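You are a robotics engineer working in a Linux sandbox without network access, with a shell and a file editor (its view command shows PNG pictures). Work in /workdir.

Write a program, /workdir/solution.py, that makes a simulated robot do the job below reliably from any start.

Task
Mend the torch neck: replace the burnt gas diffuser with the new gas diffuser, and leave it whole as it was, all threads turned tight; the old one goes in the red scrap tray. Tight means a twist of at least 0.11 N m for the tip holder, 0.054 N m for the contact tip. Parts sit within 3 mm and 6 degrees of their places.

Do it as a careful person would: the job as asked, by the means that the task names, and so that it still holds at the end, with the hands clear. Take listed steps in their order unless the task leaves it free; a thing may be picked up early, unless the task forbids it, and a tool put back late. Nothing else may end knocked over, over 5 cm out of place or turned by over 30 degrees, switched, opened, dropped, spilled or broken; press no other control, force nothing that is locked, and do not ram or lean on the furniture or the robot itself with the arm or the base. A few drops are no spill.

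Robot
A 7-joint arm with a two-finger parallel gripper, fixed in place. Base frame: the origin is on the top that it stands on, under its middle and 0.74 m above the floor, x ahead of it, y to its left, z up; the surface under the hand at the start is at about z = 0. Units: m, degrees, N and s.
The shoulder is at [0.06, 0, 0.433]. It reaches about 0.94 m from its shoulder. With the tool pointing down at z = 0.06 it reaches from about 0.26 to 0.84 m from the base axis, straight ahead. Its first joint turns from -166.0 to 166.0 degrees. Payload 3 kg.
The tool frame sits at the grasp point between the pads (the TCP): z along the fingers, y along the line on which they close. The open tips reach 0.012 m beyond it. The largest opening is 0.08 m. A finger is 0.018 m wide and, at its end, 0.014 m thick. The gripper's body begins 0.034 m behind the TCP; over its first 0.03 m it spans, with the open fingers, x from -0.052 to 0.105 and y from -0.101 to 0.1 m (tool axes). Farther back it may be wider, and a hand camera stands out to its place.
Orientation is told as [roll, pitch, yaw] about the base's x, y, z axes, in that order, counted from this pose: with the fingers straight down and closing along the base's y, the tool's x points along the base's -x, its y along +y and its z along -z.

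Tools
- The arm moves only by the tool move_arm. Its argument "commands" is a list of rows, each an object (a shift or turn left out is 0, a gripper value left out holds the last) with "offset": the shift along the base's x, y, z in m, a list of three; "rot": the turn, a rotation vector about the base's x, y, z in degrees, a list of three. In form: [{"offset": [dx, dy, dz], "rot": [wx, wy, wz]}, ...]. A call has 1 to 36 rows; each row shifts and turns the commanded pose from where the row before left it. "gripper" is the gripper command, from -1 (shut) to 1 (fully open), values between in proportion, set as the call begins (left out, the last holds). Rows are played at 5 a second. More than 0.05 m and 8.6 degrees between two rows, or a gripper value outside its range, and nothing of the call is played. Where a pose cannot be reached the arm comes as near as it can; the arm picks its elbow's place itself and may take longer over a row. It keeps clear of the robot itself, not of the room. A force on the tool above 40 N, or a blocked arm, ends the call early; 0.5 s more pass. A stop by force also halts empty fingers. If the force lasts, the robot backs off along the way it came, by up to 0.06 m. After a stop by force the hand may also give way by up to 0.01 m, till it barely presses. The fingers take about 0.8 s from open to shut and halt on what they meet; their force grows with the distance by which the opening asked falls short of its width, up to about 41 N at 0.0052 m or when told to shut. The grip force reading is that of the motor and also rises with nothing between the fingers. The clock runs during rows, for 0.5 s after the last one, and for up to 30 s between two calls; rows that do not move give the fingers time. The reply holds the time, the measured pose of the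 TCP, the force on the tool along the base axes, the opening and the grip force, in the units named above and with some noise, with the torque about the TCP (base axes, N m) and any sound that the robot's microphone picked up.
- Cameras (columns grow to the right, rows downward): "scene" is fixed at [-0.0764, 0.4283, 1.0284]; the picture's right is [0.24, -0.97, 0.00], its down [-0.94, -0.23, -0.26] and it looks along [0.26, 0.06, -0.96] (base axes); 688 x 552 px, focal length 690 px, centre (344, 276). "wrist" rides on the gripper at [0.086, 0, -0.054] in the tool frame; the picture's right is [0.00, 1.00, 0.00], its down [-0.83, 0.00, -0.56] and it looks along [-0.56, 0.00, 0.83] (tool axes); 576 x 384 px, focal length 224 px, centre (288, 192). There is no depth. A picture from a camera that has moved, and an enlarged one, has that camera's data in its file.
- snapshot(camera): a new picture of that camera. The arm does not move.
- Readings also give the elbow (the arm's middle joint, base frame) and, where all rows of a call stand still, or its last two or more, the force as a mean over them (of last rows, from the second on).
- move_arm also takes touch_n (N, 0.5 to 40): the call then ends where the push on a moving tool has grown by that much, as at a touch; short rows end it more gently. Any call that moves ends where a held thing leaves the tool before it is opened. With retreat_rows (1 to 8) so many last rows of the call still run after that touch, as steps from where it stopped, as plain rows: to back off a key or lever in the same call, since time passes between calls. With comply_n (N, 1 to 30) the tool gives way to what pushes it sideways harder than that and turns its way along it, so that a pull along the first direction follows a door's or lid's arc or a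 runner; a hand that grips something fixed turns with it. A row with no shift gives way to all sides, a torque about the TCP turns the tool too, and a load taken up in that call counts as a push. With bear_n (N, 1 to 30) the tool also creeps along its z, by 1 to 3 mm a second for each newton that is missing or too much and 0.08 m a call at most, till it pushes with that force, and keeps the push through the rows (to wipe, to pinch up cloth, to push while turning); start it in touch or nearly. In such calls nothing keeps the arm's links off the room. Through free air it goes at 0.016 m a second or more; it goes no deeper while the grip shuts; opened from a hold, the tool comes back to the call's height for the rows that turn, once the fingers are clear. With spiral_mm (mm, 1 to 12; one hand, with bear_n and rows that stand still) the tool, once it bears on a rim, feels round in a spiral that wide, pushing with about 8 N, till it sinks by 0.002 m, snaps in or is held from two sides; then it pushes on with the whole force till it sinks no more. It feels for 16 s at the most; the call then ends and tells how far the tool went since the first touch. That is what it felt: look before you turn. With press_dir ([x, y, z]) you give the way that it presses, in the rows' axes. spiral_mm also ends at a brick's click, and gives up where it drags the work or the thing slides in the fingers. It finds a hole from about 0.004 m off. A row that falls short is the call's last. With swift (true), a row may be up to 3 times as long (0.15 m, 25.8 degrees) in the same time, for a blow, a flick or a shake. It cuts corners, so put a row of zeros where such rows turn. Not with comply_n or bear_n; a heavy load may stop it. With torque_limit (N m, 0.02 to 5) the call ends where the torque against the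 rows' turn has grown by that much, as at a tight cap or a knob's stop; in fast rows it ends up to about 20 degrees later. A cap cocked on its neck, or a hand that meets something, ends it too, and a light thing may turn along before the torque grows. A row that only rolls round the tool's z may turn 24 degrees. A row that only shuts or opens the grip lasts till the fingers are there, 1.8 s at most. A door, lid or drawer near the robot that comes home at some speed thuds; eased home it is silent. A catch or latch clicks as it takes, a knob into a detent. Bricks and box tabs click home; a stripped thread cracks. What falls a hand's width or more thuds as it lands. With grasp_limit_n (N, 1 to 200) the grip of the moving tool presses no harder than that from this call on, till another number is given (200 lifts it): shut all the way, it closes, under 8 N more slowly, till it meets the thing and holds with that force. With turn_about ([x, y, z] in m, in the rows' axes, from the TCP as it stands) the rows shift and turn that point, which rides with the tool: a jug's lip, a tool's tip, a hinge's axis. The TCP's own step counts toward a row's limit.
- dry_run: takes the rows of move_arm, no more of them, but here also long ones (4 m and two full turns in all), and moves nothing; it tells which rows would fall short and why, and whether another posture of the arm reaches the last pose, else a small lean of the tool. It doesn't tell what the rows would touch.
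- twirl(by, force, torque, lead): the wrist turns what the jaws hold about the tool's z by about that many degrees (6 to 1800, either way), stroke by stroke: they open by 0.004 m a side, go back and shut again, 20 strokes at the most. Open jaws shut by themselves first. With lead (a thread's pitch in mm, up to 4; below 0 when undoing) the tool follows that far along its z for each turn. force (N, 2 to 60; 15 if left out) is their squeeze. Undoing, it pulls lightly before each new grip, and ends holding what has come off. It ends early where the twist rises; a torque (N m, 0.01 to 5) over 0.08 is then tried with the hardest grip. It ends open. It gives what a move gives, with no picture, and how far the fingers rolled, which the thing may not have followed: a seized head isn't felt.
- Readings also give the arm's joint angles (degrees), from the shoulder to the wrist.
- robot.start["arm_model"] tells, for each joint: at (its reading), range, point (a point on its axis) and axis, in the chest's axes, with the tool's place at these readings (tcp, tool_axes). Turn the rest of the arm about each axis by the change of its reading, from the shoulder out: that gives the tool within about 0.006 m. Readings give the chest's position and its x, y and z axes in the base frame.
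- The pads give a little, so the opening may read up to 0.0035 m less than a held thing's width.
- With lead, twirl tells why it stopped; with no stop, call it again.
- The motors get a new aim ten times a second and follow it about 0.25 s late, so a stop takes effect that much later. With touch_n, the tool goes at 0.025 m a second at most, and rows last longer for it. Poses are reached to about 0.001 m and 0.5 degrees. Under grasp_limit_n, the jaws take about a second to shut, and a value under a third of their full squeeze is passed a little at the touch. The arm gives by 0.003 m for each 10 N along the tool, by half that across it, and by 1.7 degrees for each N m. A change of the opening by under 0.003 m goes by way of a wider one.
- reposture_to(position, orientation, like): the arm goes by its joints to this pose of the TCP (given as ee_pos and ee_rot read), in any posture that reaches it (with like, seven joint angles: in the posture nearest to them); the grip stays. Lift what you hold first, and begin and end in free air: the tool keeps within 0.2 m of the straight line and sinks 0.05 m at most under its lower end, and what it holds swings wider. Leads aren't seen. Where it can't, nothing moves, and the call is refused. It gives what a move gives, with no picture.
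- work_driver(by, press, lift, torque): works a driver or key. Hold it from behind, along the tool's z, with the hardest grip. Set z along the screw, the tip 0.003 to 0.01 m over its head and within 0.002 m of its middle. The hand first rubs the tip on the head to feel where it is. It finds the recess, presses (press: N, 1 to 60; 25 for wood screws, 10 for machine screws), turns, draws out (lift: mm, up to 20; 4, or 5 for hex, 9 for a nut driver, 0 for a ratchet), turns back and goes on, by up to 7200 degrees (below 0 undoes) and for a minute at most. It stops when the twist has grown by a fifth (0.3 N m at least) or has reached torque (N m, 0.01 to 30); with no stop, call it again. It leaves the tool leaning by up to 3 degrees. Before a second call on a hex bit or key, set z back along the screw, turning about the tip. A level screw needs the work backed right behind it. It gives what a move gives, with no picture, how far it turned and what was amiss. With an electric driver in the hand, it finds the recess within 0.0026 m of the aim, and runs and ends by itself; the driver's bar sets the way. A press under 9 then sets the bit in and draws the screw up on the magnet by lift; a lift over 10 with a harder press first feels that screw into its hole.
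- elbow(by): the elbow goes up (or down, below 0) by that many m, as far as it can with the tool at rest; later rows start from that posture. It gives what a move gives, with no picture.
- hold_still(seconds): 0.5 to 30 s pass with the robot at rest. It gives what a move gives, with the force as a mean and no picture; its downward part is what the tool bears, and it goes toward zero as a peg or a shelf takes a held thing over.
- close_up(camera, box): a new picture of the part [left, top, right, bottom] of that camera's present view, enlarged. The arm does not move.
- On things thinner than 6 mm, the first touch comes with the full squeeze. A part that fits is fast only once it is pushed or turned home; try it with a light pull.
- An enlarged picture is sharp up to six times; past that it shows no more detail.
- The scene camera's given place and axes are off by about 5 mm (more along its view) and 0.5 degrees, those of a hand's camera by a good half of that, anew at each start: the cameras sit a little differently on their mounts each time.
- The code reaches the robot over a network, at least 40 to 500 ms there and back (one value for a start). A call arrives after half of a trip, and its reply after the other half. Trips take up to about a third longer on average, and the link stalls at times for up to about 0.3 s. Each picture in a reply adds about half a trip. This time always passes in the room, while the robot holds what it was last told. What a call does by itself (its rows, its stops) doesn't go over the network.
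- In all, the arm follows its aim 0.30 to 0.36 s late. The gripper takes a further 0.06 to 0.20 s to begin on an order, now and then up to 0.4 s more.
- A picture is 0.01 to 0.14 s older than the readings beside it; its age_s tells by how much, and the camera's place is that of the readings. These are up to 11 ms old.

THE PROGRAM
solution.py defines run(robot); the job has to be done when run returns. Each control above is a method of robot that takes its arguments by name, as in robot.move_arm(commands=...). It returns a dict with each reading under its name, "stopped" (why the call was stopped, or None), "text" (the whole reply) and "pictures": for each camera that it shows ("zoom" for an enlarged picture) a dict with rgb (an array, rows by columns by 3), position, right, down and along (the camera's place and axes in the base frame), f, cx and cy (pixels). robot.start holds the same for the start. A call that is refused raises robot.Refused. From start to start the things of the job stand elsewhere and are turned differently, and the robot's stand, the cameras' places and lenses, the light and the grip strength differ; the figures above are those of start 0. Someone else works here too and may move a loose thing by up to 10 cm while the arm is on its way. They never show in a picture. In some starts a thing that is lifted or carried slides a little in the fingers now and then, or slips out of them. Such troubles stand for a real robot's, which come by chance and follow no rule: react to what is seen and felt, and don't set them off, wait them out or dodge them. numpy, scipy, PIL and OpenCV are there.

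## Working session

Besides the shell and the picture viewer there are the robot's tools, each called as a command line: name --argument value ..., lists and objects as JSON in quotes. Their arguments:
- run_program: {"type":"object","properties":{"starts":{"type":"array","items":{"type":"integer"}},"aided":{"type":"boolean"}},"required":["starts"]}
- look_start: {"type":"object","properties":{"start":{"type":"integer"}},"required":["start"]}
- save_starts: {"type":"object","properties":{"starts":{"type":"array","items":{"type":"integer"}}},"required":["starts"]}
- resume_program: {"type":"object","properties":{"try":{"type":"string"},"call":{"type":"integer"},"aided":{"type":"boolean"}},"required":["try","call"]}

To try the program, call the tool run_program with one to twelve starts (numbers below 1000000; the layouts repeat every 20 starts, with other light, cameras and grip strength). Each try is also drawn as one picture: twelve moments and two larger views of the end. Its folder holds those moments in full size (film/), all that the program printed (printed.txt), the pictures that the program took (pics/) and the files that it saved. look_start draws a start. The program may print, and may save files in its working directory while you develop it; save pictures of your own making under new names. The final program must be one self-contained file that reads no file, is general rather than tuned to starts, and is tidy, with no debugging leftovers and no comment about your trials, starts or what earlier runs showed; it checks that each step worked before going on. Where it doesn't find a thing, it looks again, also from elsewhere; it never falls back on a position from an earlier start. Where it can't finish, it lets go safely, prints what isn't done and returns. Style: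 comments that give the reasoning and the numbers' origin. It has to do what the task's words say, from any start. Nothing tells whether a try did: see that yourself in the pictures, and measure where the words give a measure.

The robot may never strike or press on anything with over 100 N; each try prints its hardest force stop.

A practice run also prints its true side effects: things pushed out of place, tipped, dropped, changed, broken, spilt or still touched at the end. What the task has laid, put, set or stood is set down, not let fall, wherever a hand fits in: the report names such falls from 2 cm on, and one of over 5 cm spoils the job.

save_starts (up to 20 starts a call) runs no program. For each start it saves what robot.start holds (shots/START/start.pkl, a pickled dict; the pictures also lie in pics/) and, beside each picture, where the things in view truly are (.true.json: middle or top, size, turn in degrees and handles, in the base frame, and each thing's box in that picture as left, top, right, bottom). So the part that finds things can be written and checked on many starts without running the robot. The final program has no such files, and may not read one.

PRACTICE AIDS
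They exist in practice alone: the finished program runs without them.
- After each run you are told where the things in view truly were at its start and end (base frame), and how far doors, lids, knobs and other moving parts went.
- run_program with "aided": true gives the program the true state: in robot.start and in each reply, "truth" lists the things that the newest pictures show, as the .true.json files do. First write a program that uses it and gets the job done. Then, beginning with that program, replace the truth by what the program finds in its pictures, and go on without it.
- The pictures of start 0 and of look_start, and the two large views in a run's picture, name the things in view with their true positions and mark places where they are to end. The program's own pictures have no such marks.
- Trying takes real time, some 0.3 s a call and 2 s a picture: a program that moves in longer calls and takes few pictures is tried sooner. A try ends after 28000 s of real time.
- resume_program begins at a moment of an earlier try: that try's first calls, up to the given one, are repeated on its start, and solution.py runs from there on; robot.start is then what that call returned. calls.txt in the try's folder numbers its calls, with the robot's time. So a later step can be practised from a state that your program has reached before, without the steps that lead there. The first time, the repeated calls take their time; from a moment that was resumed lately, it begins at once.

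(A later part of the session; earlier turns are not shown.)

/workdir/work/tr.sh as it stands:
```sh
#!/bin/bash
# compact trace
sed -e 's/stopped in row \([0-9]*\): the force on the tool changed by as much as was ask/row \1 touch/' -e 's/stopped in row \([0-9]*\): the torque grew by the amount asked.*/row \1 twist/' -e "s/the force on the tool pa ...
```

```bash
cd /workdir; cat work/src/e_look.py
```

```text
# ---------------------------------------------------------------- knowing what is where

# The hand's camera looks 34 degrees off the fingers: with that lean it looks straight down.
CAMERA_LEAN = 34.0
# From 0.44 m it takes in 1.1 by 0.7 m of bench, and the fingers pass 0.12 m over the leaflet.
OVERVIEW_HEIGHT = 0.44
# With a part's top this far beyond the TCP, all of it shows above the fingers.
VIEW_GAP = 0.045
# Enlarged, a part matches by 0.5 (shiny, and lying on what it mirrors) to 0.8, and clutter by under 0.4.
GOOD_MATCH, SURE_MATCH = 0.45, 0.65
# The burnt diffuser's grey level is under 95, the new one's over 130 even in the shade.
PALE = 112
# The heights of the level faces that a part may rest on.
FLOORS = {TRAY: 0.004, TORCH: 0.008, RACK: 0.014}


class Workplace:
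    """The robot's knowledge of the bench, and its ways of looking and of getting about."""

    def __init__(self, robot):
        self.robot, self.arm = robot, Arm(robot)
        self.parts = self.nozzle, self.holder, self.ring, self.burnt, self.new = torch_parts()
        self.held = self.hold = None
        self.places = {}
        self.overviews = []
        self.camera = (np.array(robot.start['pictures']['wrist']['position']) - self.arm.p) @ self.arm.axes
        self.camera_error = np.zeros(3)

    @property
    def torch(self):
        return at_height(self.places[TORCH], 0.0)

    @property
    def load(self):
        """The held part's points in tool axes."""
        return self.held.points(self.hold) if self.held else np.zeros((0, 3))

    def covers(self, fixture, places):
        """Which of these places lie on the fixture's level face."""
        if fixture not in self.places:
            return np.zeros(np.shape(places)[:-1], bool)
        pose = self.places[fixture]
        local = (places[..., :2] - pose[:2]) @ spin(pose[2])[:2, :2] - fixture.middle[:2]
        return (abs(local) < fixture.half_sizes).all(axis=-1)

    def floor(self, places):
        """The height on which a part at these places rests: bench, rack, torch plate or the tray's floor."""
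        return np.max([height * self.covers(fixture, places) for fixture, height in FLOORS.items()], axis=0)

    def under(self, point):
        return at_height(point, self.floor(point))

    def over_torch(self, point, within=0.02):
        return np.linalg.norm((point - self.torch)[:2]) < within and point[2] > 0.07

    def on_torch(self, part):
        return part.known and self.over_torch(part.foot)

    def in_tray(self, part):
        return self.covers(TRAY, part.middle(part))

    def on_bench(self, part):
        return part.known and not self.on_torch(part) and not self.in_tray(part)

    def solids(self, without=None):
        solids = [solid for fixture, pose in self.places.items() for solid in fixture.solids(pose)]
        return solids + [Solid(part.points(part)) for part in self.parts if part.known and part is not without]

    # ---- getting about

    def rise(self):
        self.arm.go(within_reach(self.arm.aim.at_height(max(self.arm.aim.p[2], OVERVIEW_HEIGHT))))

    def straighten(self, point):
        """Brings the hand high up on the way to that point, with the elbow upright. Where the forearm is hooked
        behind the robot's post, the joints find a way only by a place close to the shoulder and off to one side."""
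        arm = self.arm
        goal = within_reach(Pose(0.4 * heading(bearing(point)) + OVERVIEW_HEIGHT * UP, bearing(point)))
        self.rise()
        now = bearing(arm.p - SHOULDER)
        for swing in (40, -40, 70, -70):
            if arm.reposture(goal):
                return
            arm.reposture(Pose(at_height(SHOULDER + 0.265 * heading(now + swing), 0.6), goal.yaw))
        arm.reposture(goal)

    def approach(self, options, lead_in=lambda pose: pose):
        """Of the options (cost, pose), takes the cheapest that the arm can get to, and goes as far as its lead-in.
        If the joints allow none from here, the arm first straightens its posture, high over the bench."""
        arm, solids, poses = self.arm, self.solids(), cheapest(options)[:60]
        for fresh_posture in (False, True) if poses else ():
            if fresh_posture:
                self.straighten(poses[0].p)
            for pose in poses:
                path = route(arm, lead_in(pose), solids, self.load)
                if path and arm.can_play(path + line(path[-1], pose)):
                    arm.arrive(path)
                    return pose
        raise Trouble('the hand cannot get there')

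    def turning_cost(self, yaw):
        return abs(yaw - self.arm.aim.yaw) / 50

    # ---- taking pictures

    def hand_picture(self, data):
        """A picture of the hand's camera, in which the empty fingers and the palm are masked."""
        arm = self.arm
        fingers = finger_points(arm.width)
        hand = [fingers[fingers[:, 1] > 0], fingers[fingers[:, 1] < 0], box((-0.05, 0.02), (-0.1, 0.1), (-0.04,))]
        return Picture(data, arm.axes @ self.camera_error, [points @ arm.axes.T + arm.p for points in hand])

    def snap(self):
        return self.hand_picture(self.robot.snapshot(camera='wrist')['pictures']['wrist'])

    def enlarge(self, wide, point, reach):
        """The surroundings of a point in the present view, enlarged; past six times there is no more detail."""
        half = np.clip(reach * wide.focal / np.linalg.norm(point - wide.eye), wide.size[1] / 12, wide.size[1] / 2 - 1)
        middle = np.clip(wide.pixels(point), half, wide.size - half)
        corners = [int(value) for value in (*(middle - half), *(middle + half))]
        return self.hand_picture(self.robot.close_up(camera='wrist', box=corners)['pictures']['zoom'])

    def overview(self, point, turn=0.0):
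        """A picture straight down on that point, or from as near as the arm's reach and the wall allow, with the
        hand turned by about so much from its present yaw."""
        options, solids = [], self.solids()
        for yaw, share in product(yaws_like(0, point, 15), (1.0, 0.75, 0.5)):
            wanted = Pose(at_height(point, OVERVIEW_HEIGHT), yaw, CAMERA_LEAN)
            wanted = wanted.moved(-wanted.axes @ self.camera)
            pose = within_reach(wanted.moved((share - 1) * at_height(point - self.arm.p, 0)))
            miss = abs(abs(wrap(yaw - self.arm.aim.yaw)) - turn) / 50 + 20 * np.linalg.norm(pose.p - wanted.p)
            if hand_gap(pose, solids) > 0.03:
                options.append((miss + self.turning_cost(yaw) / 10, pose))
        self.approach(options)
        return self.snap()

    def overviews_round(self, middle):
        """Overviews with their places: over that point both ways round, as the fingers hide a part of each picture,
        and then from its four sides."""
        sides = [(middle + 0.2 * heading(bearing(middle) + angle), 0) for angle in (180, 0, 90, 270)]
        for point, turn in [(middle, 0), (middle, 150)] + sides:
            yield self.overview(point, turn), point

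    # ---- the survey

    def find_torch(self):
        """The scene camera gives a first guess unless the arm is in its way; the hand's camera has to confirm it."""
        ahead = bearing(self.arm.p)
        for turn in (0, 0, -45, 45, -90, 90):
            scene = Picture(self.robot.snapshot(camera='scene')['pictures']['scene'])
            guess, score = TORCH.find([scene], np.zeros(3), 0.9)
            point = at_height(guess, 0) if score > 0.3 and turn == 0 else 0.35 * heading(ahead + turn)
            self.straighten(point)
            pose, score = TORCH.find([self.overview(point)], point, 0.6)
            if score > 0.4:
                return pose
        raise Failure('the torch is not to be seen')

    def survey(self):
        """Finds torch, tray, rack and leaflet. Seen whole, each scores over 0.4 a picture; look-alikes under 0.15."""
        self.overviews, self.camera_error = [], np.zeros(3)
        self.places[TORCH] = self.find_torch()
        for picture, _ in self.overviews_round(self.torch):
            self.overviews.append((picture, self.arm.axes))
            for fixture in (TORCH, TRAY, RACK, LEAFLET) if len(self.overviews) > 1 else ():
                pose, score = fixture.find([picture for picture, _ in self.overviews], self.torch, 0.6)
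                if score > 0.3:
                    self.places[fixture] = pose
            if len(self.places) == 4 and len(self.overviews) > 1:
                break
        if TRAY not in self.places:
            raise Failure('the scrap tray is not to be seen')
        self.nozzle.rests(at_height(self.torch, self.nozzle.seat))
        self.calibrate()
        for part in self.parts[:4]:
            part.rests(at_height(self.torch, part.seat))
        self.new.foot = self.torch
        return True

    def calibrate(self):
        """Looks at the nozzle from three sides. The camera's error turns with the hand and the torch does not,
        which tells both; the nozzle's size in the pictures tells the error in height."""
        nozzle, looks = self.nozzle, []
        for turn in (-45, 45, 135, 0, 90, 180):
            self.approach([(0, Pose(nozzle.foot + (nozzle.height + VIEW_GAP) * UP, bearing(self.torch) + turn))])
            picture = self.enlarge(self.snap(), nozzle.foot + 0.065 * UP, 0.05)
            seen = nozzle.fit_freely(picture, nozzle.fit_resting(picture, nozzle.foot, 0.02, level(nozzle.seat)).foot)
            if seen.score > GOOD_MATCH:
                looks.append((picture, self.arm.axes, seen.foot))
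            if len(looks) == 3:
                break
        else:
            raise Trouble('the nozzle is not to be seen on the torch')
        height = np.mean([foot[2] for _, _, foot in looks])
        feet = np.array([nozzle.fit_resting(picture, foot, 0.003, level(height)).foot for picture, _, foot in looks])
        system = np.vstack([np.hstack([np.eye(3)[:, :2], -axes]) for _, axes, _ in looks])
        answer = np.linalg.lstsq(system, (feet - nozzle.seat * UP).ravel(), rcond=None)[0]
        self.camera_error = answer[2:]
        for picture, axes in self.overviews:
            picture.eye += axes @ self.camera_error
        for fixture, pose in self.places.items():
            self.places[fixture], _ = fixture.refine([picture for picture, _ in self.overviews], [pose])
        self.places[TORCH][:2] = answer[:2]

    # ---- looking for parts

    def look_at_torch(self, part):
        """Sees whether that part is on the torch, and how high; a second look is from another side."""
        top = max(STEM_TOP, part.seat + part.height)
        for turn in (0, 90):
            self.approach([(abs(abs(yaw - self.arm.aim.yaw) - turn), Pose(at_height(self.torch, top + VIEW_GAP), yaw))
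                           for yaw in yaws_like(self.arm.aim.yaw, self.torch, 30)])
            middle = at_height(self.torch, part.seat + part.height * 0.65)
            # Up and down the stem, and 0.0015 m to either side for the camera's error.
            tries = box(np.linspace(-0.0015, 0.0015, 7), np.arange(part.seat - 0.02, top, 0.0002))
            feet = self.torch + tries @ [self.arm.axes[:, 1], UP]
            scores = part.match(self.enlarge(self.snap(), middle, 0.03 + part.height / 4), feet, UP, 2.0)
            foot = at_height(self.torch, feet[scores.argmax(), 2])
            # The stem hides some of the outline. Lower than its seat, the outline has only found the part beneath.
            if scores.max() > 0.4 and foot[2] > part.seat - 0.003:
                part.rests(foot)
                return True
        part.known = False
        return False

    def doubts(self, part, wide, picture, seen):
        """Counts the reasons to doubt a sighting. The rack's labels and the big things' edges look like lying parts,
        but the brass holder is tan and the others have no such colour all over. Ring and diffuser are alike but for
        their height, and the two diffusers but for their shade."""
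        lying, middle = not stands(seen), part.middle(seen)
        twin = (self.new if part is self.ring else self.ring).fit_resting(picture, middle, 0.005, self.floor, lying)
        shares = part.colour_shares(wide, seen)
        off_colour = shares['tan'] < 0.4 if part is self.holder else sum(shares.values()) > 0.9
        return sum([lying and (off_colour or self.covers(RACK, middle)),
                    part.short and twin.score > seen.score + 0.03,
                    part is (self.burnt if part.brightness(picture, seen) > PALE else self.new)])

    def recognise(self, part, wide, places):
        """Enlarges these places in turn until the part is seen for sure, and gives the best sighting. One doubt
        takes a sure sighting down to a good one."""
        sightings, solids = [], self.solids(part)
        for place in places:
            picture = self.enlarge(wide, place + part.height / 2 * UP, 0.027 + part.height / 2)
            for lying in (False, True):
                seen = part.fit_resting(picture, place, 0.012 + lying * part.height / 10, self.floor, lying)
                if lying and not part.short and gap(part.points(seen), solids) < 0.01:
                    # It may lean on what is beside it. That freedom alone gains up to 0.04.
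                    leaning = part.fit_leaning(picture, seen, self.floor)
                    seen = best_of([seen, leaning._replace(score=leaning.score - 0.04)])
                if seen.score > GOOD_MATCH and in_view(part.middle(seen), picture.eye, solids):
                    doubts = self.doubts(part, wide, picture, seen)
                    sightings.append(seen._replace(score=seen.score - doubts * (SURE_MATCH - GOOD_MATCH)))
            if best_of(sightings).score > SURE_MATCH:
                break
        return best_of(sightings)

    def likely_places(self, part, wide, middle, reach):
        """The likeliest places in a wide picture, on the bench and what lies flat on it: three each for the part
        standing and lying, within 0.2 m of the middle, on the rack and beyond, so that clutter crowds nothing out."""
        places, solids = patch(middle, reach, 0.003), self.solids(part)
        ground = wide.at(wide.near('bench', 12), np.column_stack([places, np.zeros(len(places))]))
        places = places[(ground > 0.5) | (self.floor(places) > 0)]
        near, racked = np.linalg.norm(places - middle[:2], axis=1) < 0.2, self.covers(RACK, places)
        for lying, some in product((False, True), (near & ~racked, racked, ~near & ~racked)):
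            yield from islice((place for place in part.suspects(wide, places[some], self.floor, lying)
                               if in_view(place + part.radius * UP, wide.eye, solids)), 3)

    def look_closely(self, part):
        """Looks, from where the hand is, at where the part should be and then round about; tells whether it is seen."""
        wide, place = self.snap(), self.under(part.middle(part))
        seen = self.recognise(part, wide, chain([place], self.likely_places(part, wide, place, 0.15)))
        part.known = False
        if seen.score > GOOD_MATCH:
            part.rests(seen.foot, seen.axis)
        return part.known

    def search(self, part):
        """Looks for a part on the torch, if it may have fallen there, then from above its last place and above the
        torch. The more pictures have shown nothing better, the weaker a sighting will do."""
        last, sightings = part.foot, []
        for middle in (last, self.torch):
            # The hand travels up to 0.15 m before a slip stops it.
            if self.over_torch(last, 0.15) and self.look_at_torch(part):
                return True
            for number, (wide, point) in enumerate(self.overviews_round(at_height(middle, 0.0))):
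                sightings.append(self.recognise(part, wide, self.likely_places(part, wide, point, 0.5)))
                seen = best_of(sightings)
                if seen.score > max(SURE_MATCH - 0.07 * number, GOOD_MATCH):
                    part.rests(seen.foot, seen.axis)
                    return True
        raise Failure(f'the {part.name} is not to be seen')
```

```bash
cd /workdir; sed -n 1,290p work/src/f_job.py
```

```text
# ---------------------------------------------------------------- the job

# The holder's thread: 1.25 mm a turn, four turns deep. A stroke is whole sixths of a turn, to meet the flats again.
PITCH, THREAD_DEPTH, STROKE = 0.00125, 0.005, 240.0
# Twice the six strokes that it takes.
MOST_STROKES = 12
# Room between jaw and part when open.
JAW_PLAY = 0.006
# The contact tip's width, and the TCP's height over the holder's foot at which the pads meet only the tip.
TIP_WIDTH, TIP_GRIP = 0.0115, 0.042
# Costs rank the ways to grip, about one for a degree of lean or skew. These are for a grip after which the part has
# to be set down and taken anew, for one that has failed or is blind, and for one that cannot stand the part up.
AWKWARD, DOUBTFUL, CLUMSY = 20, 50, 100
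# A shove this long takes a part from the torch's neck to beyond its plate.
SHOVE = 0.07


def crowding(pose, width, solids):
    """A cost for what the fingers, open for that width or shut on it, and the hand lack of a comfortable clearance;
    None if they would touch or the arm could not lift from there."""
    fingers = min(finger_gap(pose, width + play, solids) for play in (0, 2 * JAW_PLAY))
    if fingers < 0.0005 or overreach(pose) or overreach(pose.moved(LIFT * UP)):
        return None
    hand = hand_gap(pose, solids)
    return 3000 * (max(0.012 - hand, 0) + 2 * max(0.005 - fingers, 0)) if hand > 0.003 else None


def standing_lean(part, hold):
    """The lean nearest to upright at which hand and camera clear the bench, if the part then stays up."""
    for tilt in range(0, part.steady + 1, 5):
        pitch = hold.lean - tilt * np.sign(hold.lean)
        heights = Pose(None, 0.0, pitch).axes[2]
        if (HAND @ heights).min() - (part.points(hold) @ heights).min() > 0.005 and abs(pitch) < 80:
            return pitch
    return None


class Mender(Workplace):
    """Handles the parts. While one is in the hand, it is held, and hold tells how."""

    def __init__(self, robot):
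        super().__init__(robot)
        self.tries, self.tried_poses = 0, []

    # ---- gripping and letting go

    def open_for(self, width):
        self.arm.open(width + 2 * JAW_PLAY)

    def grip(self, part):
        """Shuts the jaws on the part. The pads' give and the holder's corners make the width vary by 0.0025 m;
        a lying part may be caught where it is thinner."""
        arm = self.arm
        arm.shut()
        part.known = False
        if not (part.width - 0.003 if stands(part) else EMPTY) < arm.width < part.span(arm.axes) + 0.003:
            raise Trouble(f'the jaws did not get the {part.name}')
        self.held, self.hold, arm.holding = part, part.hold_in(arm.p, arm.axes), True

    def release(self):
        arm, part = self.arm, self.held
        part.rests(self.held_foot(), arm.axes @ self.hold.axis)
        self.held = self.hold = None
        self.open_for(part.width)

    def check_hold(self):
        """Looks at the held part. A slide of under 0.006 m is taken up by feeling for the touch; after a longer
        one, or a swing that the part would not right by itself, the way has to be planned anew."""
        arm, part, before = self.arm, self.held, self.hold
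        picture = Picture(self.robot.snapshot(camera='wrist')['pictures']['wrist'], arm.axes @ self.camera_error)
        seen = part.fit_held(picture, arm.p, arm.axes, before)
        hold = Hold((seen.foot - arm.p) @ arm.axes * [1, 0, 1], seen.axis @ arm.axes)
        slide = abs(hold.foot @ hold.axis - before.foot @ before.axis)
        if seen.score > GOOD_MATCH and (slide > 0.006 or abs(hold.lean - before.lean) > part.steady + 3):
            self.hold = hold
            raise Trouble(f'the {part.name} has slid in the fingers')

    def holding_pose(self, foot, yaw):
        """The downward pose that puts the held part's foot there."""
        pose = Pose(foot, yaw)
        return pose.moved(-pose.axes @ self.hold.foot)

    def held_foot(self):
        return self.arm.p + self.arm.axes @ self.hold.foot

    # ---- taking parts from the bench

    def tip_heights(self, part):
        """How low the fingertips may go: to 0.0015 m over the part's floor, or over a higher one beside it if they
        then still reach down to the part's middle."""
        middle = part.middle(part)
        floor = self.floor(middle)
        return 0.0015 + np.array([floor] + [height for height in FLOORS.values() if floor < height < middle[2] + 0.001])

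    def grip_poses(self, part, turned, heights):
        """Places for the hand, turned like that, with their costs."""
        tips = (finger_points(part.span(turned.axes) + 2 * JAW_PLAY) @ turned.axes[2]).min()
        grips = (part.grip,) if stands(part) else part.lying_grips
        asides = (0, -0.003, 0.003) if stands(part) or part.short else (0,)
        for height, along, aside in product(heights, grips, asides):
            point = part.foot + along * part.axis + aside * heading(turned.yaw)
            pose = turned._replace(p=at_height(point, max(point[2], height - tips)))
            yield 1000 * (abs(aside) + 3 * (height - heights[0])) + AWKWARD * (along != grips[0]), pose

    def lead_in(self, part, pose):
        """The pose from which the part is looked at before that grasp."""
        return pose.backed(VIEW_GAP + max(part.height - part.grip, 0) * stands(part))

    def grasp_cost(self, part, pose, solids):
        """A standing part is best gripped upright; a lying one with a lean towards its top end, so that the opposite
        lean stands it up, and failing that anyhow, to be laid down in the open."""
        if stands(part):
            cost = AWKWARD * bool(pose.pitch or pose.roll) + abs(pose.pitch) / 2
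        else:
            lean = standing_lean(part, part.hold_in(pose.p, pose.axes))
            cost = CLUMSY + abs(pose.pitch) / 2 if lean is None else abs(lean) / 2
        eye = self.lead_in(part, pose).p + pose.axes @ self.camera
        doubts = [not in_view(part.middle(part), eye, solids)] + [pose.resembles(old) for old in self.tried_poses]
        return cost + 60 * abs(part.axis @ pose.axes[:, 1]) + DOUBTFUL * sum(doubts) + self.turning_cost(pose.yaw)

    def grasps(self, part, orientations):
        """Options for gripping the part: the best one for each of these orientations."""
        solids, itself, heights, options = self.solids(part), [Solid(part.points(part))], self.tip_heights(part), []
        for turned in orientations:
            found = []
            for cost, pose in self.grip_poses(part, turned, heights):
                crowded = crowding(pose, part.span(pose.axes), solids)
                if crowded is not None and hand_gap(pose, itself) > 0.002:
                    found.append((cost + crowded + self.grasp_cost(part, pose, solids), pose))
                    if not crowded:
                        break
            options += sorted(found, key=cost_of)[:1]
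        return options

    def all_grasps(self, part):
        """A part may be gripped with a lean if it is far off or hemmed in. The jaws turn it square as they shut, so
        they may be rolled a little to a short standing one, and askew to a lying one."""
        leans = [(pitch, 0) for pitch in range(-30, 51, 10 if stands(part) else 5)]
        if stands(part):
            leans += [(0, roll) for roll in (10, -10, 15, -15) if part.short]
            yaws = yaws_like(self.arm.aim.yaw, part.foot, 10)
        else:
            skews = (0, 15, -15) if part.short else (0, 15, -15, 30, -30)
            yaws = np.hstack([yaws_like(bearing(part.axis) + skew, part.foot, 180) for skew in skews])
        return self.grasps(part, [Pose(None, yaw, *lean) for yaw, lean in product(yaws, leans)])

    def take_from_bench(self, part, grasps):
        """Looks at the part from just above, since it may have been moved meanwhile, and grips it if it is there."""
        arm, foot, axis = self.arm, part.foot, part.axis
        self.open_for(part.width)
        pose = self.approach(grasps, partial(self.lead_in, part))
        self.tried_poses.append(pose)
        self.look_closely(part)
        if part.short and part.axis @ axis < 0:
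            # Ring and diffuser look the same from both ends.
            part.foot, part.axis = part.foot + part.height * part.axis, -part.axis
        if not part.known or part.axis @ axis < 0.9 or np.linalg.norm(part.foot - foot) > 0.015:
            raise Trouble(f'the {part.name} is not where it was')
        turn = 0.0 if stands(part) else wrap(bearing(part.axis) - bearing(axis))
        poses = cheapest(self.grasps(part, [pose._replace(yaw=pose.yaw + turn)]))
        if not poses:
            raise Trouble(f'the {part.name} needs another grip')
        self.open_for(part.span(poses[0].axes))
        arm.go(self.lead_in(part, poses[0]).backed(-0.01))
        if arm.go(poses[0], step=0.004, rest=1, touch_n=5) and np.linalg.norm(arm.p - poses[0].p) > 0.003:
            raise Trouble(f'the fingers met something beside the {part.name}')
        self.grip(part)
        arm.go(arm.aim.backed(LIFT), step=0.01)
        self.tries, self.tried_poses = 0, []

    def shoving_poses(self, part, side, way):
        """Options for setting the shut fingertips down 0.004 m behind the part, with a flat face towards that side,
        such that they can go that way."""
        solids, itself, options = self.solids(part), [Solid(part.points(part))], []
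        middle = part.middle(part)
        behind = middle + (((part.points(part) - middle) @ heading(side)).min() - 0.018) * heading(side)
        for yaw, pitch, height in product(yaws_like(side, middle, 90), (0, 30, -30, 50), self.tip_heights(part)):
            pose = Pose(behind, yaw, pitch).backed(FINGER_REACH)
            pose = pose.at_height(height - (finger_points(0.0) @ pose.axes[2]).min())
            costs = [crowding(pose.moved(share * way), 0.0, solids) for share in np.linspace(0, 1, 5)]
            free = None not in costs and min(hand_gap(pose, itself), finger_gap(pose, 0.0, itself)) > 0.002
            if free and not any(pose.resembles(old) for old in self.tried_poses):
                options.append((max(costs) + 1000 * height + self.turning_cost(yaw), pose))
        return options

    def shove(self, part):
        """Pushes a hemmed-in part towards the open bench; tells whether there was room for that. By their friction
        the fingers can take it along 30 degrees aslant, as off a wall."""
        arm, solids, middle, goals = self.arm, self.solids(part), part.middle(part), self.parking_places()[:60]
        sides = bearing(part.axis) + np.arange(0, 360, 30 if stands(part) or part.short else 90)
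        pushes = [(side, SHOVE * heading(side + slant)) for side, slant in product(sides, (0, 30, -30))]
        for side, way in sorted(pushes, key=lambda push: np.linalg.norm(goals - middle - push[1], axis=1).min()):
            options = in_view(middle, middle + way, solids) and self.shoving_poses(part, side, way)
            if options:
                break
        else:
            return False
        arm.open(0.0)
        pose = self.approach(options, partial(self.lead_in, part))
        self.tried_poses.append(pose)
        part.known = False
        if not arm.go(pose, step=0.004, rest=1, touch_n=5):
            arm.go(pose.moved(way), step=0.004, rest=1, touch_n=8)
        arm.go(arm.aim.backed(LIFT), step=0.01)
        self.open_for(part.width)
        return True

    # ---- setting parts down

    def settings(self, place, pitches, cost):
        """Options for setting the held part down with its middle over that place; the first pitch is the best."""
        part, solids, options = self.held, self.solids(), []
        lowest = np.vstack([self.load, finger_points(part.width)])
        for yaw, pitch in product(yaws_like(self.arm.aim.yaw, place, 20), pitches):
            pose = Pose(self.under(place), yaw, pitch)
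            pose = pose.moved(-at_height(pose.axes @ part.middle(self.hold), (lowest @ pose.axes[2]).min()))
            crowded = crowding(pose.moved(0.001 * UP), part.width, solids)
            if crowded is not None:
                options.append((cost + crowded + self.turning_cost(yaw) + abs(pitch - pitches[0]) / 2, pose))
        return options

    def lower(self, pose):
        """Feels down at 0.01 m/s, which overshoots a touch by about 10 N, lets go, and sees where the part is."""
        arm, part = self.arm, self.held
        touched = arm.go(pose.moved(-0.012 * UP), step=0.002, touch_n=3)
        if not touched or arm.p[2] - pose.p[2] > 0.012:
            raise Trouble(f'the {part.name} did not touch down where it should')
        self.release()
        arm.go(arm.aim.at_height(part.points(part)[:, 2].max() + VIEW_GAP), step=0.02, rest=1)
        if not self.look_closely(part):
            self.search(part)

    def parking_places(self):
        """Bare bench near the torch and in easy reach, best first: 0.05 m from everything for the fingers, 0.12 m
        from anything tall for the palm, and 0.15 m from wherever the palm has to come down later."""
        places = patch(self.torch, 0.4, 0.02)
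        places = np.column_stack([places, np.zeros(len(places))])
        around = places[:, None] + np.array([0.05 * heading(angle) for angle in range(0, 360, 45)])
        bare = np.max([picture.at(picture.colours['bench'], around) for picture, _ in self.overviews], axis=0)
        span = np.linalg.norm((places - SHOULDER)[:, :2], axis=1)
        places = places[(bare.min(axis=1) > 0.5) & (span > 0.36) & (span < 0.66)]
        solids = self.solids() + PEDESTAL
        room = [solid.distance(places + 0.003 * UP) - 0.05 for solid in solids]
        room += [solid.distance(places + 0.05 * UP) - 0.12 for solid in solids if solid.high[2] > 0.04]
        room += [np.linalg.norm(places[:, :2] - other[:2], axis=1) - 0.15
                 for other in [self.places[TRAY]] + [part.foot for part in self.parts if part.known]]
        cost = np.linalg.norm(places - self.torch, axis=1) - 5 * np.minimum(np.min(room, axis=0), 0)
        return places[np.argsort(cost)]

    def park(self):
        """Stands the held part on the bench; if the grip does not allow that, lays it down, top end to the robot."""
        part, hold, options = self.held, self.hold, []
        lean = standing_lean(part, hold)
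        pitches = (hold.lean - 90 * np.sign(hold.lean)) * np.array([1, 0.7, 0.4]) if lean is None else [lean]
        for rank, place in enumerate(self.parking_places()[:60:12]):
            options += [(cost + 30 * (pose.axes @ hold.axis) @ unit(place), pose)
                        for cost, pose in self.settings(place, pitches, 3 * rank)]
        pose = self.approach(options, lambda pose: pose.moved(LIFT * UP))
        self.check_hold()
        self.lower(pose)
        return self.on_bench(part)

    def find_tray(self):
        """Looks for the tray from where the hand is, and else from above; under the hand, half of it is hidden."""
        last = self.places[TRAY]
        for picture, _ in chain([(self.snap(), None)], self.overviews_round(at_height(last, 0.0))):
            pose, score = TRAY.find([picture], last, 0.2)
            if score > 0.2:
                return pose
        raise Failure('the scrap tray is not to be seen')

    def tray_settings(self):
        """Options for setting the held part down in the tray: in its middle, or off it or leaning if that is far."""
        tray, options = self.places[TRAY], []
        lean = self.hold.lean if abs(self.hold.lean) < 45 else self.arm.aim.pitch
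        for offset in box((0, -0.03, 0.03), (0, -0.015, 0.015), (0,)):
            options += self.settings(placed(offset, tray, tray[2]), lean + np.array([0, 12, -12, 24]),
                                     200 * np.linalg.norm(offset))
        return options

    def scrap(self):
        """Sets the held part down in the tray, after a look from 0.11 m at where the tray is now."""
        self.approach(self.tray_settings(), lambda pose: pose.moved(0.11 * UP))
        self.places[TRAY] = self.find_tray()
        self.lower(self.approach(self.tray_settings(), lambda pose: pose.moved(LIFT * UP)))
        return self.in_tray(self.burnt)

    # ---- work on the torch

    def clear_height(self):
```

```bash
cd /workdir; sed -n 290,540p work/src/f_job.py; cat work/src/z_dev.py work/src/z_torture.py
```

```text
    def clear_height(self):
        """The height of what is on the torch."""
        return max([STEM_TOP] + [part.foot[2] + part.height for part in self.parts if self.on_torch(part)])

    def first_yaw(self, yaw):
        """The lowest yaw over the torch that is whole sixths of a turn from this one."""
        return yaws_like(yaw, self.torch, 60)[0]

    def regrip(self, yaw):
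        """Opens, rolls to that yaw and grips the holder again."""
        arm, holder = self.arm, self.holder
        self.release()
        holder.rests(at_height(self.torch, holder.foot[2]))
        pose = Pose(holder.foot + holder.grip * UP, arm.aim.yaw)
        arm.play([pose] + line(pose, pose._replace(yaw=yaw), turn=24))
        self.grip(holder)

    def screw(self, degrees, pace, press=0.0, **options):
        """Turns the holder about the torch's axis by pace degrees a row, following its thread; tells whether a
        twist stopped it. After a jolt, the next stroke carries on."""
        arm, foot = self.arm, at_height(self.torch, self.held_foot()[2] - press)
        turns = np.linspace(0, degrees, int(np.ceil(abs(degrees) / pace)) + 1)
        poses = [self.holding_pose(foot + turn / 360 * PITCH * UP, arm.aim.yaw + turn) for turn in turns]
        try:
            return arm.play(poses, **options)
        except Jolt:
            return False

    def unscrew(self):
        """Undoes stroke by stroke, until the holder follows a lift of 0.003 m (about 10 N while it is still fast)."""
        arm = self.arm
        first = self.first_yaw(arm.aim.yaw)
        for _ in range(MOST_STROKES):
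            self.screw(first + STROKE - arm.aim.yaw, 24)
            height = self.held_foot()[2]
            if height > self.holder.seat + THREAD_DEPTH - 0.001:
                arm.shift(0.003, rest=1)
                if self.held_foot()[2] - height > 0.0018:
                    return
                arm.shift(-0.003)
            self.regrip(first)
        raise Trouble('the tip holder does not come off')

    def take_from_torch(self, part):
        arm = self.arm
        # The holder has two flats square to a yaw of 30 degrees from the torch's plate.
        yaws = [self.first_yaw(self.places[TORCH][2] + 30)] if part is self.holder else \
            yaws_like(arm.aim.yaw, self.torch, 30)
        self.open_for(part.width)
        pose = self.approach([(self.turning_cost(yaw), Pose(part.foot + part.grip * UP, yaw)) for yaw in yaws],
                             lambda pose: pose.at_height(self.clear_height() + FINGER_REACH + CLEARANCE))
        if arm.go(pose, step=0.005, rest=1, touch_n=8):
            part.known = False
            raise Trouble(f'the fingers met something over the {part.name}')
        self.grip(part)
        if part is self.holder:
            self.unscrew()
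        arm.give_way()
        # Slowly at first: the nozzle's push fit lets go at about 10 N.
        arm.shift(0.012, step=0.002)
        arm.shift(self.clear_height() + LIFT - self.held_foot()[2], step=0.01)

    def thread_on(self, depth, yaws, push=0):
        """Lowers the held part over the stem until its foot is at that height; a push fit gets its push. Where the
        part meets a rim on the way, it feels round for the opening. The lowest rim is 0.006 m over the seat, so a
        part that goes no deeper and is under 0.0045 m short has only slid in the fingers."""
        arm, part, clear = self.arm, self.held, self.clear_height() + LIFT
        pose = self.approach([(self.turning_cost(yaw), self.holding_pose(at_height(self.torch, depth), yaw))
                              for yaw in yaws], lambda pose: pose.moved((clear - depth) * UP))
        self.check_hold()
        for _ in range(4):
            if not arm.go(arm.aim.at_height(pose.p[2] - 0.01), step=0.002, touch_n=6):
                break
            if push and arm.p[2] - pose.p[2] < 0.012:
                arm.go(arm.aim.at_height(pose.p[2] - 0.01), step=0.001, touch_n=push)
            short = arm.p[2] - pose.p[2]
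            if short < 0.0025 or 'snap' in arm.reply['text']:
                return
            arm.play([arm.aim] * 5, bear_n=8, spiral_mm=4)
            if np.linalg.norm((arm.p - pose.p)[:2]) > 0.005:
                break
            if arm.p[2] - pose.p[2] > short - 0.001:
                if short < 0.0045:
                    return
                break
        arm.go(arm.aim.at_height(pose.p[2] + clear - depth), step=0.004)
        raise Trouble(f'the {part.name} does not go on')

    def leave_on_torch(self):
        """Lets go, and tells whether the part is seen on its seat. The pictures tell a height on the torch to
        0.002 m; what is not home is 0.005 m or more too high."""
        part = self.held
        self.release()
        self.arm.go(self.arm.aim.at_height(self.clear_height() + FINGER_REACH + CLEARANCE), step=0.01)
        self.search(part)
        return self.on_torch(part) and abs(part.foot[2] - part.seat) < 0.003

    def slip_on(self):
        """Puts the held part on its seat; the nozzle snaps home at about 10 N."""
        self.thread_on(self.held.seat, yaws_like(self.arm.aim.yaw, self.torch, 30), 16 * (self.held is self.nozzle))
        return self.leave_on_torch()

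    def screw_on(self):
        """Runs the holder in until it seats, and tightens it beyond the 0.11 N m asked for: the torque's noise is
        0.02 N m, and the pads slip at about 0.25 N m."""
        highest = bearing(self.torch - SHOULDER) + YAW_RANGE[1]
        self.thread_on(self.holder.seat + THREAD_DEPTH, highest - np.array([10, 35, 60]))
        start = self.arm.aim.yaw
        for stroke in range(MOST_STROKES):
            # The thread takes under a press, and the seat is six strokes in. A stop comes 0.3 s late: slow down for it.
            if stroke < 5:
                self.screw(-STROKE, 24, press=0.0015 * (stroke == 0))
            elif self.screw(-STROKE, 8, torque_limit=0.06):
                break
            self.regrip(start)
        else:
            raise Trouble('the tip holder does not seat')
        tight = False
        for limit in (0.13, 0.18):
            self.regrip(self.first_yaw(self.arm.aim.yaw) + 120)
            tight |= self.screw(-50, 2, torque_limit=limit)
        return self.leave_on_torch() and tight

    def tighten_tip(self):
        """Turns the contact tip on until it holds against twice the 0.054 N m asked for; tells whether it did."""
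        arm = self.arm
        self.open_for(TIP_WIDTH)
        point = at_height(self.torch, self.holder.seat + TIP_GRIP)
        pose = self.approach([(abs(turn - 90), Pose(point, bearing(self.torch) + turn)) for turn in (90, 45, 0)],
                             lambda pose: pose.moved(0.04 * UP))
        arm.go(pose, step=0.005, rest=1, touch_n=8)
        arm.shut()
        if abs(arm.width - TIP_WIDTH) > 0.0025:
            raise Trouble('the jaws did not get the contact tip')
        tight = arm.go(pose._replace(yaw=pose.yaw - 70), turn=2, torque_limit=0.11)
        self.open_for(TIP_WIDTH)
        arm.shift(0.04, step=0.01)
        return tight

    # ---- the whole

    def take(self, part):
        """Takes the part from wherever it is, once everything that is still needed is accounted for."""
        for other in (part, self.nozzle, self.holder, self.ring, self.new):
            if not other.known:
                self.search(other)
        if self.on_torch(part):
            self.take_from_torch(part)
            return
        self.tries += 1
        grasps = self.all_grasps(part)
        # Where there is no grasp, or three in a row have failed, the part has to be moved first.
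        if grasps and self.tries % 4 or not self.shove(part):
            self.take_from_bench(part, grasps)

    def bring(self, part, put):
        """One round of taking a part and putting it; tells whether it was then seen in its place. A part goes on
        the torch only if it is freshly gripped and upright; otherwise the next round parks it first."""
        to_torch = put in (self.slip_on, self.screw_on)
        if self.held and (to_torch or self.held is not part):
            self.park()
        if not self.held:
            self.take(part)
        return self.held is part and not (to_torch and abs(self.hold.lean) > 3) and put()

    def get_clear(self):
        """Backs off after a trouble, with the part unless it has left the fingers or is on the torch's stem."""
        arm, part = self.arm, self.held
        on_stem = part and self.over_torch(self.held_foot()) and self.held_foot()[2] < self.clear_height()
        if part and (on_stem or not arm.holding):
            self.release()
            part.known = False
            # A fallen part rolls for a while.
            self.robot.hold_still(seconds=3)
        elif not part:
            arm.open(arm.opening)
        if arm.p[2] < 0.25:
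            arm.go(within_reach(arm.aim.moved(LIFT * UP) if self.held else arm.aim.backed(0.06)), step=0.01)

    def persist(self, step):
        """Repeats a step until it tells that it is done, getting clear after each trouble. A trouble that has come
        five times is not chance."""
        troubles, troubled = Counter(), False
        for _ in range(20):
            try:
                if troubled:
                    self.get_clear()
                troubled = False
                if step():
                    return
            except (Trouble, self.robot.Refused) as trouble:
                troubles[str(trouble)] += 1
                if troubles[str(trouble)] == 5:
                    raise Failure(trouble) from trouble
                print(f'Trying again: {trouble}.')
                troubled = True
        raise Failure('it went wrong time and again')

    def withdraw(self):
        """Sets down what is still in the hand and takes the hand up, clear of everything."""
        if self.held:
            self.park()
        self.rise()
        return True

    def steps(self):
        return [('survey the bench', self.survey),
                ('find the new diffuser', partial(self.search, self.new)),
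                ('take the nozzle off', partial(self.bring, self.nozzle, self.park)),
                ('unscrew the tip holder', partial(self.bring, self.holder, self.park)),
                ('take the spatter ring off', partial(self.bring, self.ring, self.park)),
                ('scrap the burnt diffuser', partial(self.bring, self.burnt, self.scrap)),
                ('put the new diffuser on', partial(self.bring, self.new, self.slip_on)),
                ('put the spatter ring on', partial(self.bring, self.ring, self.slip_on)),
                ('screw the tip holder tight', partial(self.bring, self.holder, self.screw_on)),
                ('tighten the contact tip', self.tighten_tip),
                ('push the nozzle on', partial(self.bring, self.nozzle, self.slip_on))]

    def mend(self):
        """Does the steps in their order, and gives the names of those that are not done."""
        undone, steps = [], self.steps()
        for number, (name, step) in enumerate(steps):
            try:
                self.persist(step)
            except Failure as failure:
                print(f'Cannot {name}: {failure}.')
                # The torch can be mended without the burnt diffuser, once that is off; every other step is needed.
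                if 'scrap' not in name or self.on_torch(self.burnt):
                    return undone + [name for name, _ in steps[number:]]
                undone.append(name)
        return undone


def run(robot):
    mender = Mender(robot)
    undone = mender.mend()
    try:
        mender.persist(mender.withdraw)
    except Failure:
        undone.append('take the hand clear')
    print(f'Not done: {"; ".join(undone)}.' if undone else 'The torch is mended and the burnt diffuser is scrapped.')


import json, functools, time
np.set_printoptions(precision=4,suppress=True,linewidth=200)
LOG=[]; NAMES={'nozzle':'gas nozzle','tip holder':'tip holder','spatter ring':'spatter ring','burnt diffuser':'burnt gas diffuser','new diffuser':'new gas diffuser'}
HALF={'nozzle':.0485,'tip holder':.013,'spatter ring':.0045,'burnt diffuser':.008,'new diffuser':.008}
OUT=open('trace.txt','w'); DROPS=[]
def say(*a): print(*a,file=OUT,flush=True)
class Spy:
    def __init__(s,r): s._r=r; s.start=r.start; s.Refused=r.Refused; s.T={}; s.last=r.start; s.job=None; s.tag=''; s.n=0; s.inhand=None; s.carried={}; s.note(r.start)
    def note(s,r):
        j=s.job
        for t in r.get('truth',[]):
            o=s.T.get(t['name']); k='centre' if 'centre' in t else 'top'
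            if o and k in o and np.linalg.norm(np.subtract(o[k],t[k]))>.008 and np.linalg.norm(np.subtract(t[k],s.last['ee_pos']))>.06 and not (j and j.held and t['name'] in (NAMES[j.held.name],'contact tip')): say('   MOVED',t['name'],o[k],t[k],t.get('tilt'),s.last['time_s'])
            s.T[t['name']]=t
        if j and j.held and NAMES[j.held.name] in [t['name'] for t in r.get('truth',[])] and 'ee_pos' in r:
            t=s.T[NAMES[j.held.name]]; A=Rotation.from_euler('xyz',r['ee_rot'],degrees=True).as_matrix()@TOOL_DOWN
            d=((np.array(t['centre'])-r['ee_pos'])@A-j.hold.foot-j.hold.axis*HALF[j.held.name])*1000
            if (s.inhand is None and np.abs(d).max()>1.8) or (s.inhand is not None and np.abs(d-s.inhand).max()>1.8): say('     inhand' if s.inhand is None else '   SLID',j.held.name,d.round(1),'tilt',t['tilt'],'w',r['grip_width'],r['time_s']); s.inhand=d
            if s.inhand is None: s.inhand=d
        elif not (j and j.held): s.inhand=None
    def drop(s,k):
        j=s.job; rows=k['commands']
        if not (j.held and len(k)==1 and np.linalg.norm(np.sum([r['offset'] for r in rows],axis=0)[:2])>.06): return None
        key=(j.held.name,s.tag.split(':')[0]); plan=[d for d in DROPS if d[:2]==key]
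        if not plan: return None
        DROPS.remove(plan[0]); w=np.cumsum([np.linalg.norm(r['offset'][:2]) for r in rows]); i=int(np.argmax(w>=w[-1]*plan[0][2]))
        if i: s._r.move_arm(commands=rows[:i])
        s._r.move_arm(commands=rows[i:i+3],gripper=float((j.held.width+.012)/.04-1))
        r=dict(s._r.move_arm(commands=[{}],gripper=-1.0)); r['stopped']='the held thing left the tool'; say('   FORCED DROP',key,r['ee_pos'])
        return r
    def __getattr__(s,n):
        def f(**k):
            s.n+=1
            try: r=(s.drop(k) if n=='move_arm' and DROPS else None) or getattr(s._r,n)(**k)
            except s.Refused as e: say('  REFUSED',n,e); raise
            if 'ee_pos' in r: s.last=r
            s.note(r)
            if r['stopped'] or 'out of reach' in r['text'] or 'heard' in r or 'fall short' in r['text'] or 'spiral_mm' in k:
                say('    !',s.n,n,{a:b for a,b in k.items() if a not in('commands','like')},r.get('time_s'),r.get('ee_pos'),r.get('ee_rot'),'F',r.get('force'),'Tz',r.get('ft_torque',[0]*3)[2],'w',r.get('grip_width'),(r['stopped'] or '')[:70],r.get('heard',''),[l[:230] for l in r['text'].split('\n') if 'short' in l or 'spiral' in l])
            if r.get('pictures'):
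                j=s.job
                LOG.append(dict(tag=s.tag,kind=n,p=s.last['ee_pos'],rot=s.last['ee_rot'],w=s.last['grip_width'],err=j.camera_error.tolist(),places={f.colour:p.tolist() for f,p in j.places.items()},hold=j.hold and [x.tolist() for x in j.hold],parts={p.name:[p.foot.tolist(),p.axis.tolist()] for p in j.parts if p.known},truth=list(s.T.values()))); json.dump(LOG,open('log.json','w'))
            return r
        return f
def traced(cls,name,after=None,quiet=False):
    inner=getattr(cls,name)
    @functools.wraps(inner)
    def f(self,*a,**k):
        spy=self.robot; part=a[0] if a and isinstance(a[0],Part) else self.held; old=spy.tag
        spy.tag=name+(':'+part.name if part else '')
        if not quiet: say(f"[{spy.n} t={spy.last['time_s']} pic{len(LOG)}]",spy.tag)
        try: r=inner(self,*a,**k)
        except (Trouble,Failure) as e: say('   TROUBLE in',name,e,SC); SC.clear(); raise
        finally: spy.tag=old
        if after: after(self,part,r)
        return r
    setattr(cls,name,f)
def seen(self,part,r):
    t=self.robot.T.get(NAMES[part.name])
    e=None if not part.known or t is None else ((part.foot+part.axis*HALF[part.name]-t['centre'])*1000).round(1)
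    say('     seen',part.name,r,part.foot,'' if part.axis[2]>.99 else part.axis,'err',e,' '.join(SC),'' if t is None or (r and t['tilt']<3) else (t['centre'],t['tilt'])); SC.clear()
def laid(self,part,r):
    T=self.robot.T; SC.clear()
    say('     camera',self.camera_error*1000,self.places[TORCH],sorted(f.colour for f in self.places),T.get('gas nozzle',{}).get('centre'))
SC=[]
_fit=Part.fit_resting
def fit_(self,p,m,reach,floor,lying=False):
    r=_fit(self,p,m,reach,floor,lying); SC.append(('tw' if reach==.005 else 'L' if lying else 'S')+f'{r.score*100:.0f}'); return r
Part.fit_resting=fit_
_dbt=Workplace.doubts
def dbt_(self,part,w,p,seen):
    r=_dbt(self,part,w,p,seen); SC.append(f'b{part.brightness(p,seen):.0f}'+'?'*int(r)); return r
Workplace.doubts=dbt_
_held=Part.fit_held
def held_(self,p,tcp,A,hold):
    r=_held(self,p,tcp,A,hold); h=Hold((r.foot-tcp)@A,r.axis@A)
    say(f'     hold {r.score:.2f} slide {1000*(hold.foot@hold.axis-h.foot@h.axis):.1f} swing {h.lean-hold.lean:.0f}'); return r
Part.fit_held=held_
_match=Part.match
def match_(self,p,f,a,blur):
    r=_match(self,p,f,a,blur)
    if blur==2.0 and len(f)>100: SC.append(f'{r.max():.2f}')
    return r
Part.match=match_
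for n in 'find_torch shove take_from_bench park scrap take_from_torch unscrew thread_on screw_on tighten_tip'.split(): traced(Mender,n)
traced(Mender,'check_hold',quiet=True); traced(Mender,'search',seen); traced(Mender,'look_closely',seen,True); traced(Mender,'look_at_torch',seen,True); traced(Mender,'calibrate',laid)
_grip=Mender.grip
def grip_(self,part):
    if part is not self.holder or part.foot[2]<.07: say('     grip',self.arm.reply['ee_pos'],self.arm.reply['ee_rot'])
    try: _grip(self,part)
    except Trouble: say('     width',self.arm.width); raise
Mender.grip=grip_
_init=Mender.__init__
def init_(self,robot): _init(self,robot); robot.job=self
Mender.__init__=init_
_run=run
def run(robot):
    if 'plan_drops' in globals(): DROPS.extend(plan_drops(robot))
    _run(Spy(robot))


def run(robot):
    J=Mender(Spy(robot)); arm=J.arm
    rng=np.random.default_rng(int(robot.start['pictures']['scene']['rgb'].astype(int).sum())+SEED)
    J.persist(J.survey); J.persist(partial(J.search,J.new)); T=J.places[TORCH]
    def spot():
        k=rng.choice(['torch','torch','torch','leaflet','tray','pedestal','part','rack'])
        if k=='torch': return k,placed(np.array([rng.uniform(-.06,.13),rng.uniform(-.07,.07),0]),T,T[2])
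        if k=='leaflet' and LEAFLET in J.places: L=J.places[LEAFLET]; return k,placed(np.array([rng.uniform(-.15,.15),rng.uniform(-.04,.01),0]),L,L[2])
        if k=='tray': L=J.places[TRAY]; return k,placed(np.array([rng.uniform(-.09,.09),rng.uniform(-.07,.07),0]),L,L[2])
        if k=='rack': L=J.places[RACK]; return k,placed(np.array([rng.uniform(-.15,.15),rng.uniform(-.05,.05),0]),L,L[2])
        if k=='pedestal': return k,np.array([rng.uniform(.05,.2),rng.uniform(.25,.29),0])
        if k=='part':
            P=[p for p in J.parts if J.on_bench(p)]
            if P: return k,at_height(P[rng.integers(len(P))].foot,0)+.045*heading(rng.uniform(0,360))
        return spot()
    def dropper():
        part=J.held
        for _ in range(20):
            k,c=spot(); S=J.solids()+PEDESTAL; O=[]
            for yaw,pitch in product(yaws_like(0,c,30),[rng.choice([0,10,20,30])]):
                for z in np.arange(.06,.2,.02):
                    pose=Pose(c+z*UP,yaw,pitch); pose=pose.moved(-pose.axes@J.hold.foot)
                    if crowding(pose,.04,S)==0 and gap(J.load@pose.axes.T+pose.p,S)>.01: O.append((z+rng.uniform(0,.02),pose)); break
            if O: break
        J.approach(O); arm.open(.05); say('   FORCED DROP',part.name,k,c); J.release(); part.known=False; J.robot.hold_still(seconds=4)
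        return True
    def attempt(step,name):
        t0=J.robot.last['time_s']
        try: J.persist(step); ok='OK'
        except Failure as f: ok='FAIL '+str(f)
        say('RESULT',name,ok,round(J.robot.last['time_s']-t0)); return ok=='OK'
    def upright(part):
        return partial(J.bring,part,J.park)
    for part in PLAN(J):
        if J.on_torch(part) and part is not J.nozzle and J.on_torch(J.nozzle): break
        if not attempt(partial(J.bring,part,dropper),'drop '+part.name): break
        ok=attempt(lambda: J.bring(part,J.park) and stands(part),'recover '+part.name); t=J.robot.T.get(NAMES[part.name]); print(part.name,ok,t and (t['centre'],t['tilt']))
        if not ok: break
SEED=0
PLAN=lambda J:[J.nozzle,J.nozzle,J.new,J.holder,J.holder,J.ring,J.burnt]
```

```bash
cd /workdir; work/tr.sh runs/034_start17 | tail -60; cat work/cov.log | tail -20
```

```text
[0 t=0.0 pic0] find_torch
[12 t=19.8 pic4] calibrate
     camera [-3.3867  4.6413  6.3721] [ 0.2395  0.4    90.288 ] ['red', 'tan', 'teal', 'white'] [0.24, 0.4, 0.133]
[24 t=55.0 pic10] search:new diffuser
     seen new diffuser True [0.2578 0.2742 0.014 ]  err [-2.2  2.2  0. ] S22 L42 S21 L28 S26 L38 S75 tw55 b248 L43 
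[31 t=63.0 pic15] take_from_torch:nozzle
     grip [0.2406, 0.3995, 0.1552] [0.0, 0.2, -165.0]
    ! 39 {} 84.7 [0.2404, 0.3995, 0.1663] [0.0, 0.2, -164.9] F [-0.3, -0.5, -2.3] Tz 0.01 w 0.0259  pop []
   SLID nozzle [-81.9 -41.5  66.8] tilt 90 w 0.05 95.8
   FORCED DROP nozzle part [0.2863 0.309  0.    ]
RESULT drop nozzle OK 39
[45 t=102.0 pic15] search:nozzle
     seen nozzle True [0.2962 0.3453 0.0133] [0.6819 0.7315 0.    ] err [ 1.3  1.8 -0.7] S21 L85 tw38 b168 ([0.328, 0.379, 0.014], 90)
[49 t=105.5 pic17] take_from_bench:nozzle
     seen nozzle True [0.2955 0.345  0.0133] [0.6805 0.7327 0.    ] err [ 0.5  1.6 -0.7] S17 L70 tw45 b209 ([0.328, 0.379, 0.014], 90)
     grip [0.3418, 0.395, 0.0173] [0.3, 45.2, 47.1]
[60 t=140.5 pic19] park:nozzle
     hold 0.67 slide 1.8 swing 1
    ! 64 {'touch_n': 3} 151.0 [0.3906, 0.394, 0.1026] [0.3, -44.8, 26.6] F [0.0, -0.2, -1.2] Tz 0.0 w 0.0259 stopped in row 14: the arm was blocked (hand on something outside); th  []
   TROUBLE in park the nozzle did not touch down where it should []
[65 t=153.0 pic20] park:nozzle
     hold 0.67 slide 2.0 swing 2
    ! 69 {'touch_n': 3} 160.9 [0.3896, 0.3937, 0.1027] [0.5, -45.1, 26.4] F [0.0, 0.3, -1.8] Tz 0.0 w 0.0259 stopped in row 14: the arm was blocked (hand on something outside); th  []
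   TROUBLE in park the nozzle did not touch down where it should []
[70 t=162.9 pic21] park:nozzle
     hold 0.66 slide 1.7 swing 1
    ! 74 {'touch_n': 3} 170.5 [0.3907, 0.3936, 0.1045] [0.3, -44.9, 25.9] F [-0.2, 0.6, -1.9] Tz 0.0 w 0.0259 stopped in row 13: the arm was blocked (hand on something outside); th  []
   TROUBLE in park the nozzle did not touch down where it should []
[75 t=172.5 pic22] park:nozzle
     hold 0.66 slide 1.8 swing 1
    ! 79 {'touch_n': 3} 180.0 [0.3893, 0.3945, 0.1043] [0.4, -45.1, 25.6] F [-0.1, 0.5, -1.7] Tz -0.02 w 0.0259 stopped in row 12: the arm was blocked (hand on something outside); th  []
   TROUBLE in park the nozzle did not touch down where it should []
[80 t=182.0 pic23] park:nozzle
     hold 0.66 slide 1.3 swing 1
    ! 84 {'touch_n': 3} 189.8 [0.3889, 0.3947, 0.1044] [0.3, -44.9, 25.1] F [-0.2, 0.1, -1.2] Tz 0.03 w 0.0259 stopped in row 13: the arm was blocked (hand on something outside); th  []
   TROUBLE in park the nozzle did not touch down where it should []
RESULT recover nozzle FAIL the nozzle did not touch down where it should 88
   shoves 0 3
   shoves 4 8
   shoves 1 7
   shoves 8 11
   shoves 6 6
ring True none 8 / 24 >200 0 >100 6 t [1.8 6.9] [(0, -0.016, -0.003, -52), (4, 0.08, 0.078, 163), (5, -0.091, -0.059, -151), (6, 0.042, -0.021, 128), (14, 0.136, 0.032, -15), (15, 0.151, -0.025, -153), (15, 0.137, -0.055, 4), (16, 0.068, 0.04, -27)]
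   shoves 5 7
   shoves 2 5
   shoves 2 3
   shoves 1 3
   shoves 1 4
   shoves 2 6
new False none 6 / 24 >200 0 >100 0 t [4.  7.5] [(1, -0.018, 0.005, 145), (3, 0.029, -0.027, 35), (4, 0.117, -0.028, 135), (15, 0.103, 0.032, -152), (15, 0.042, 0.025, 41), (17, -0.015, 0.013, -53)]
   shoves 9 4
   shoves 0 5
   shoves 5 8
   shoves 5 5
   shoves 0 7
   shoves 0 5
new True none 6 / 24 >200 0 >100 9 t [2. 6.] [(1, 0.049, 0.044, -143), (5, -0.002, 0.002, -6), (6, -0.096, -0.058, -159), (7, -0.014, 0.009, -70), (7, 0.043, -0.076, -15), (14, -0.004, -0.001, -162)]
```

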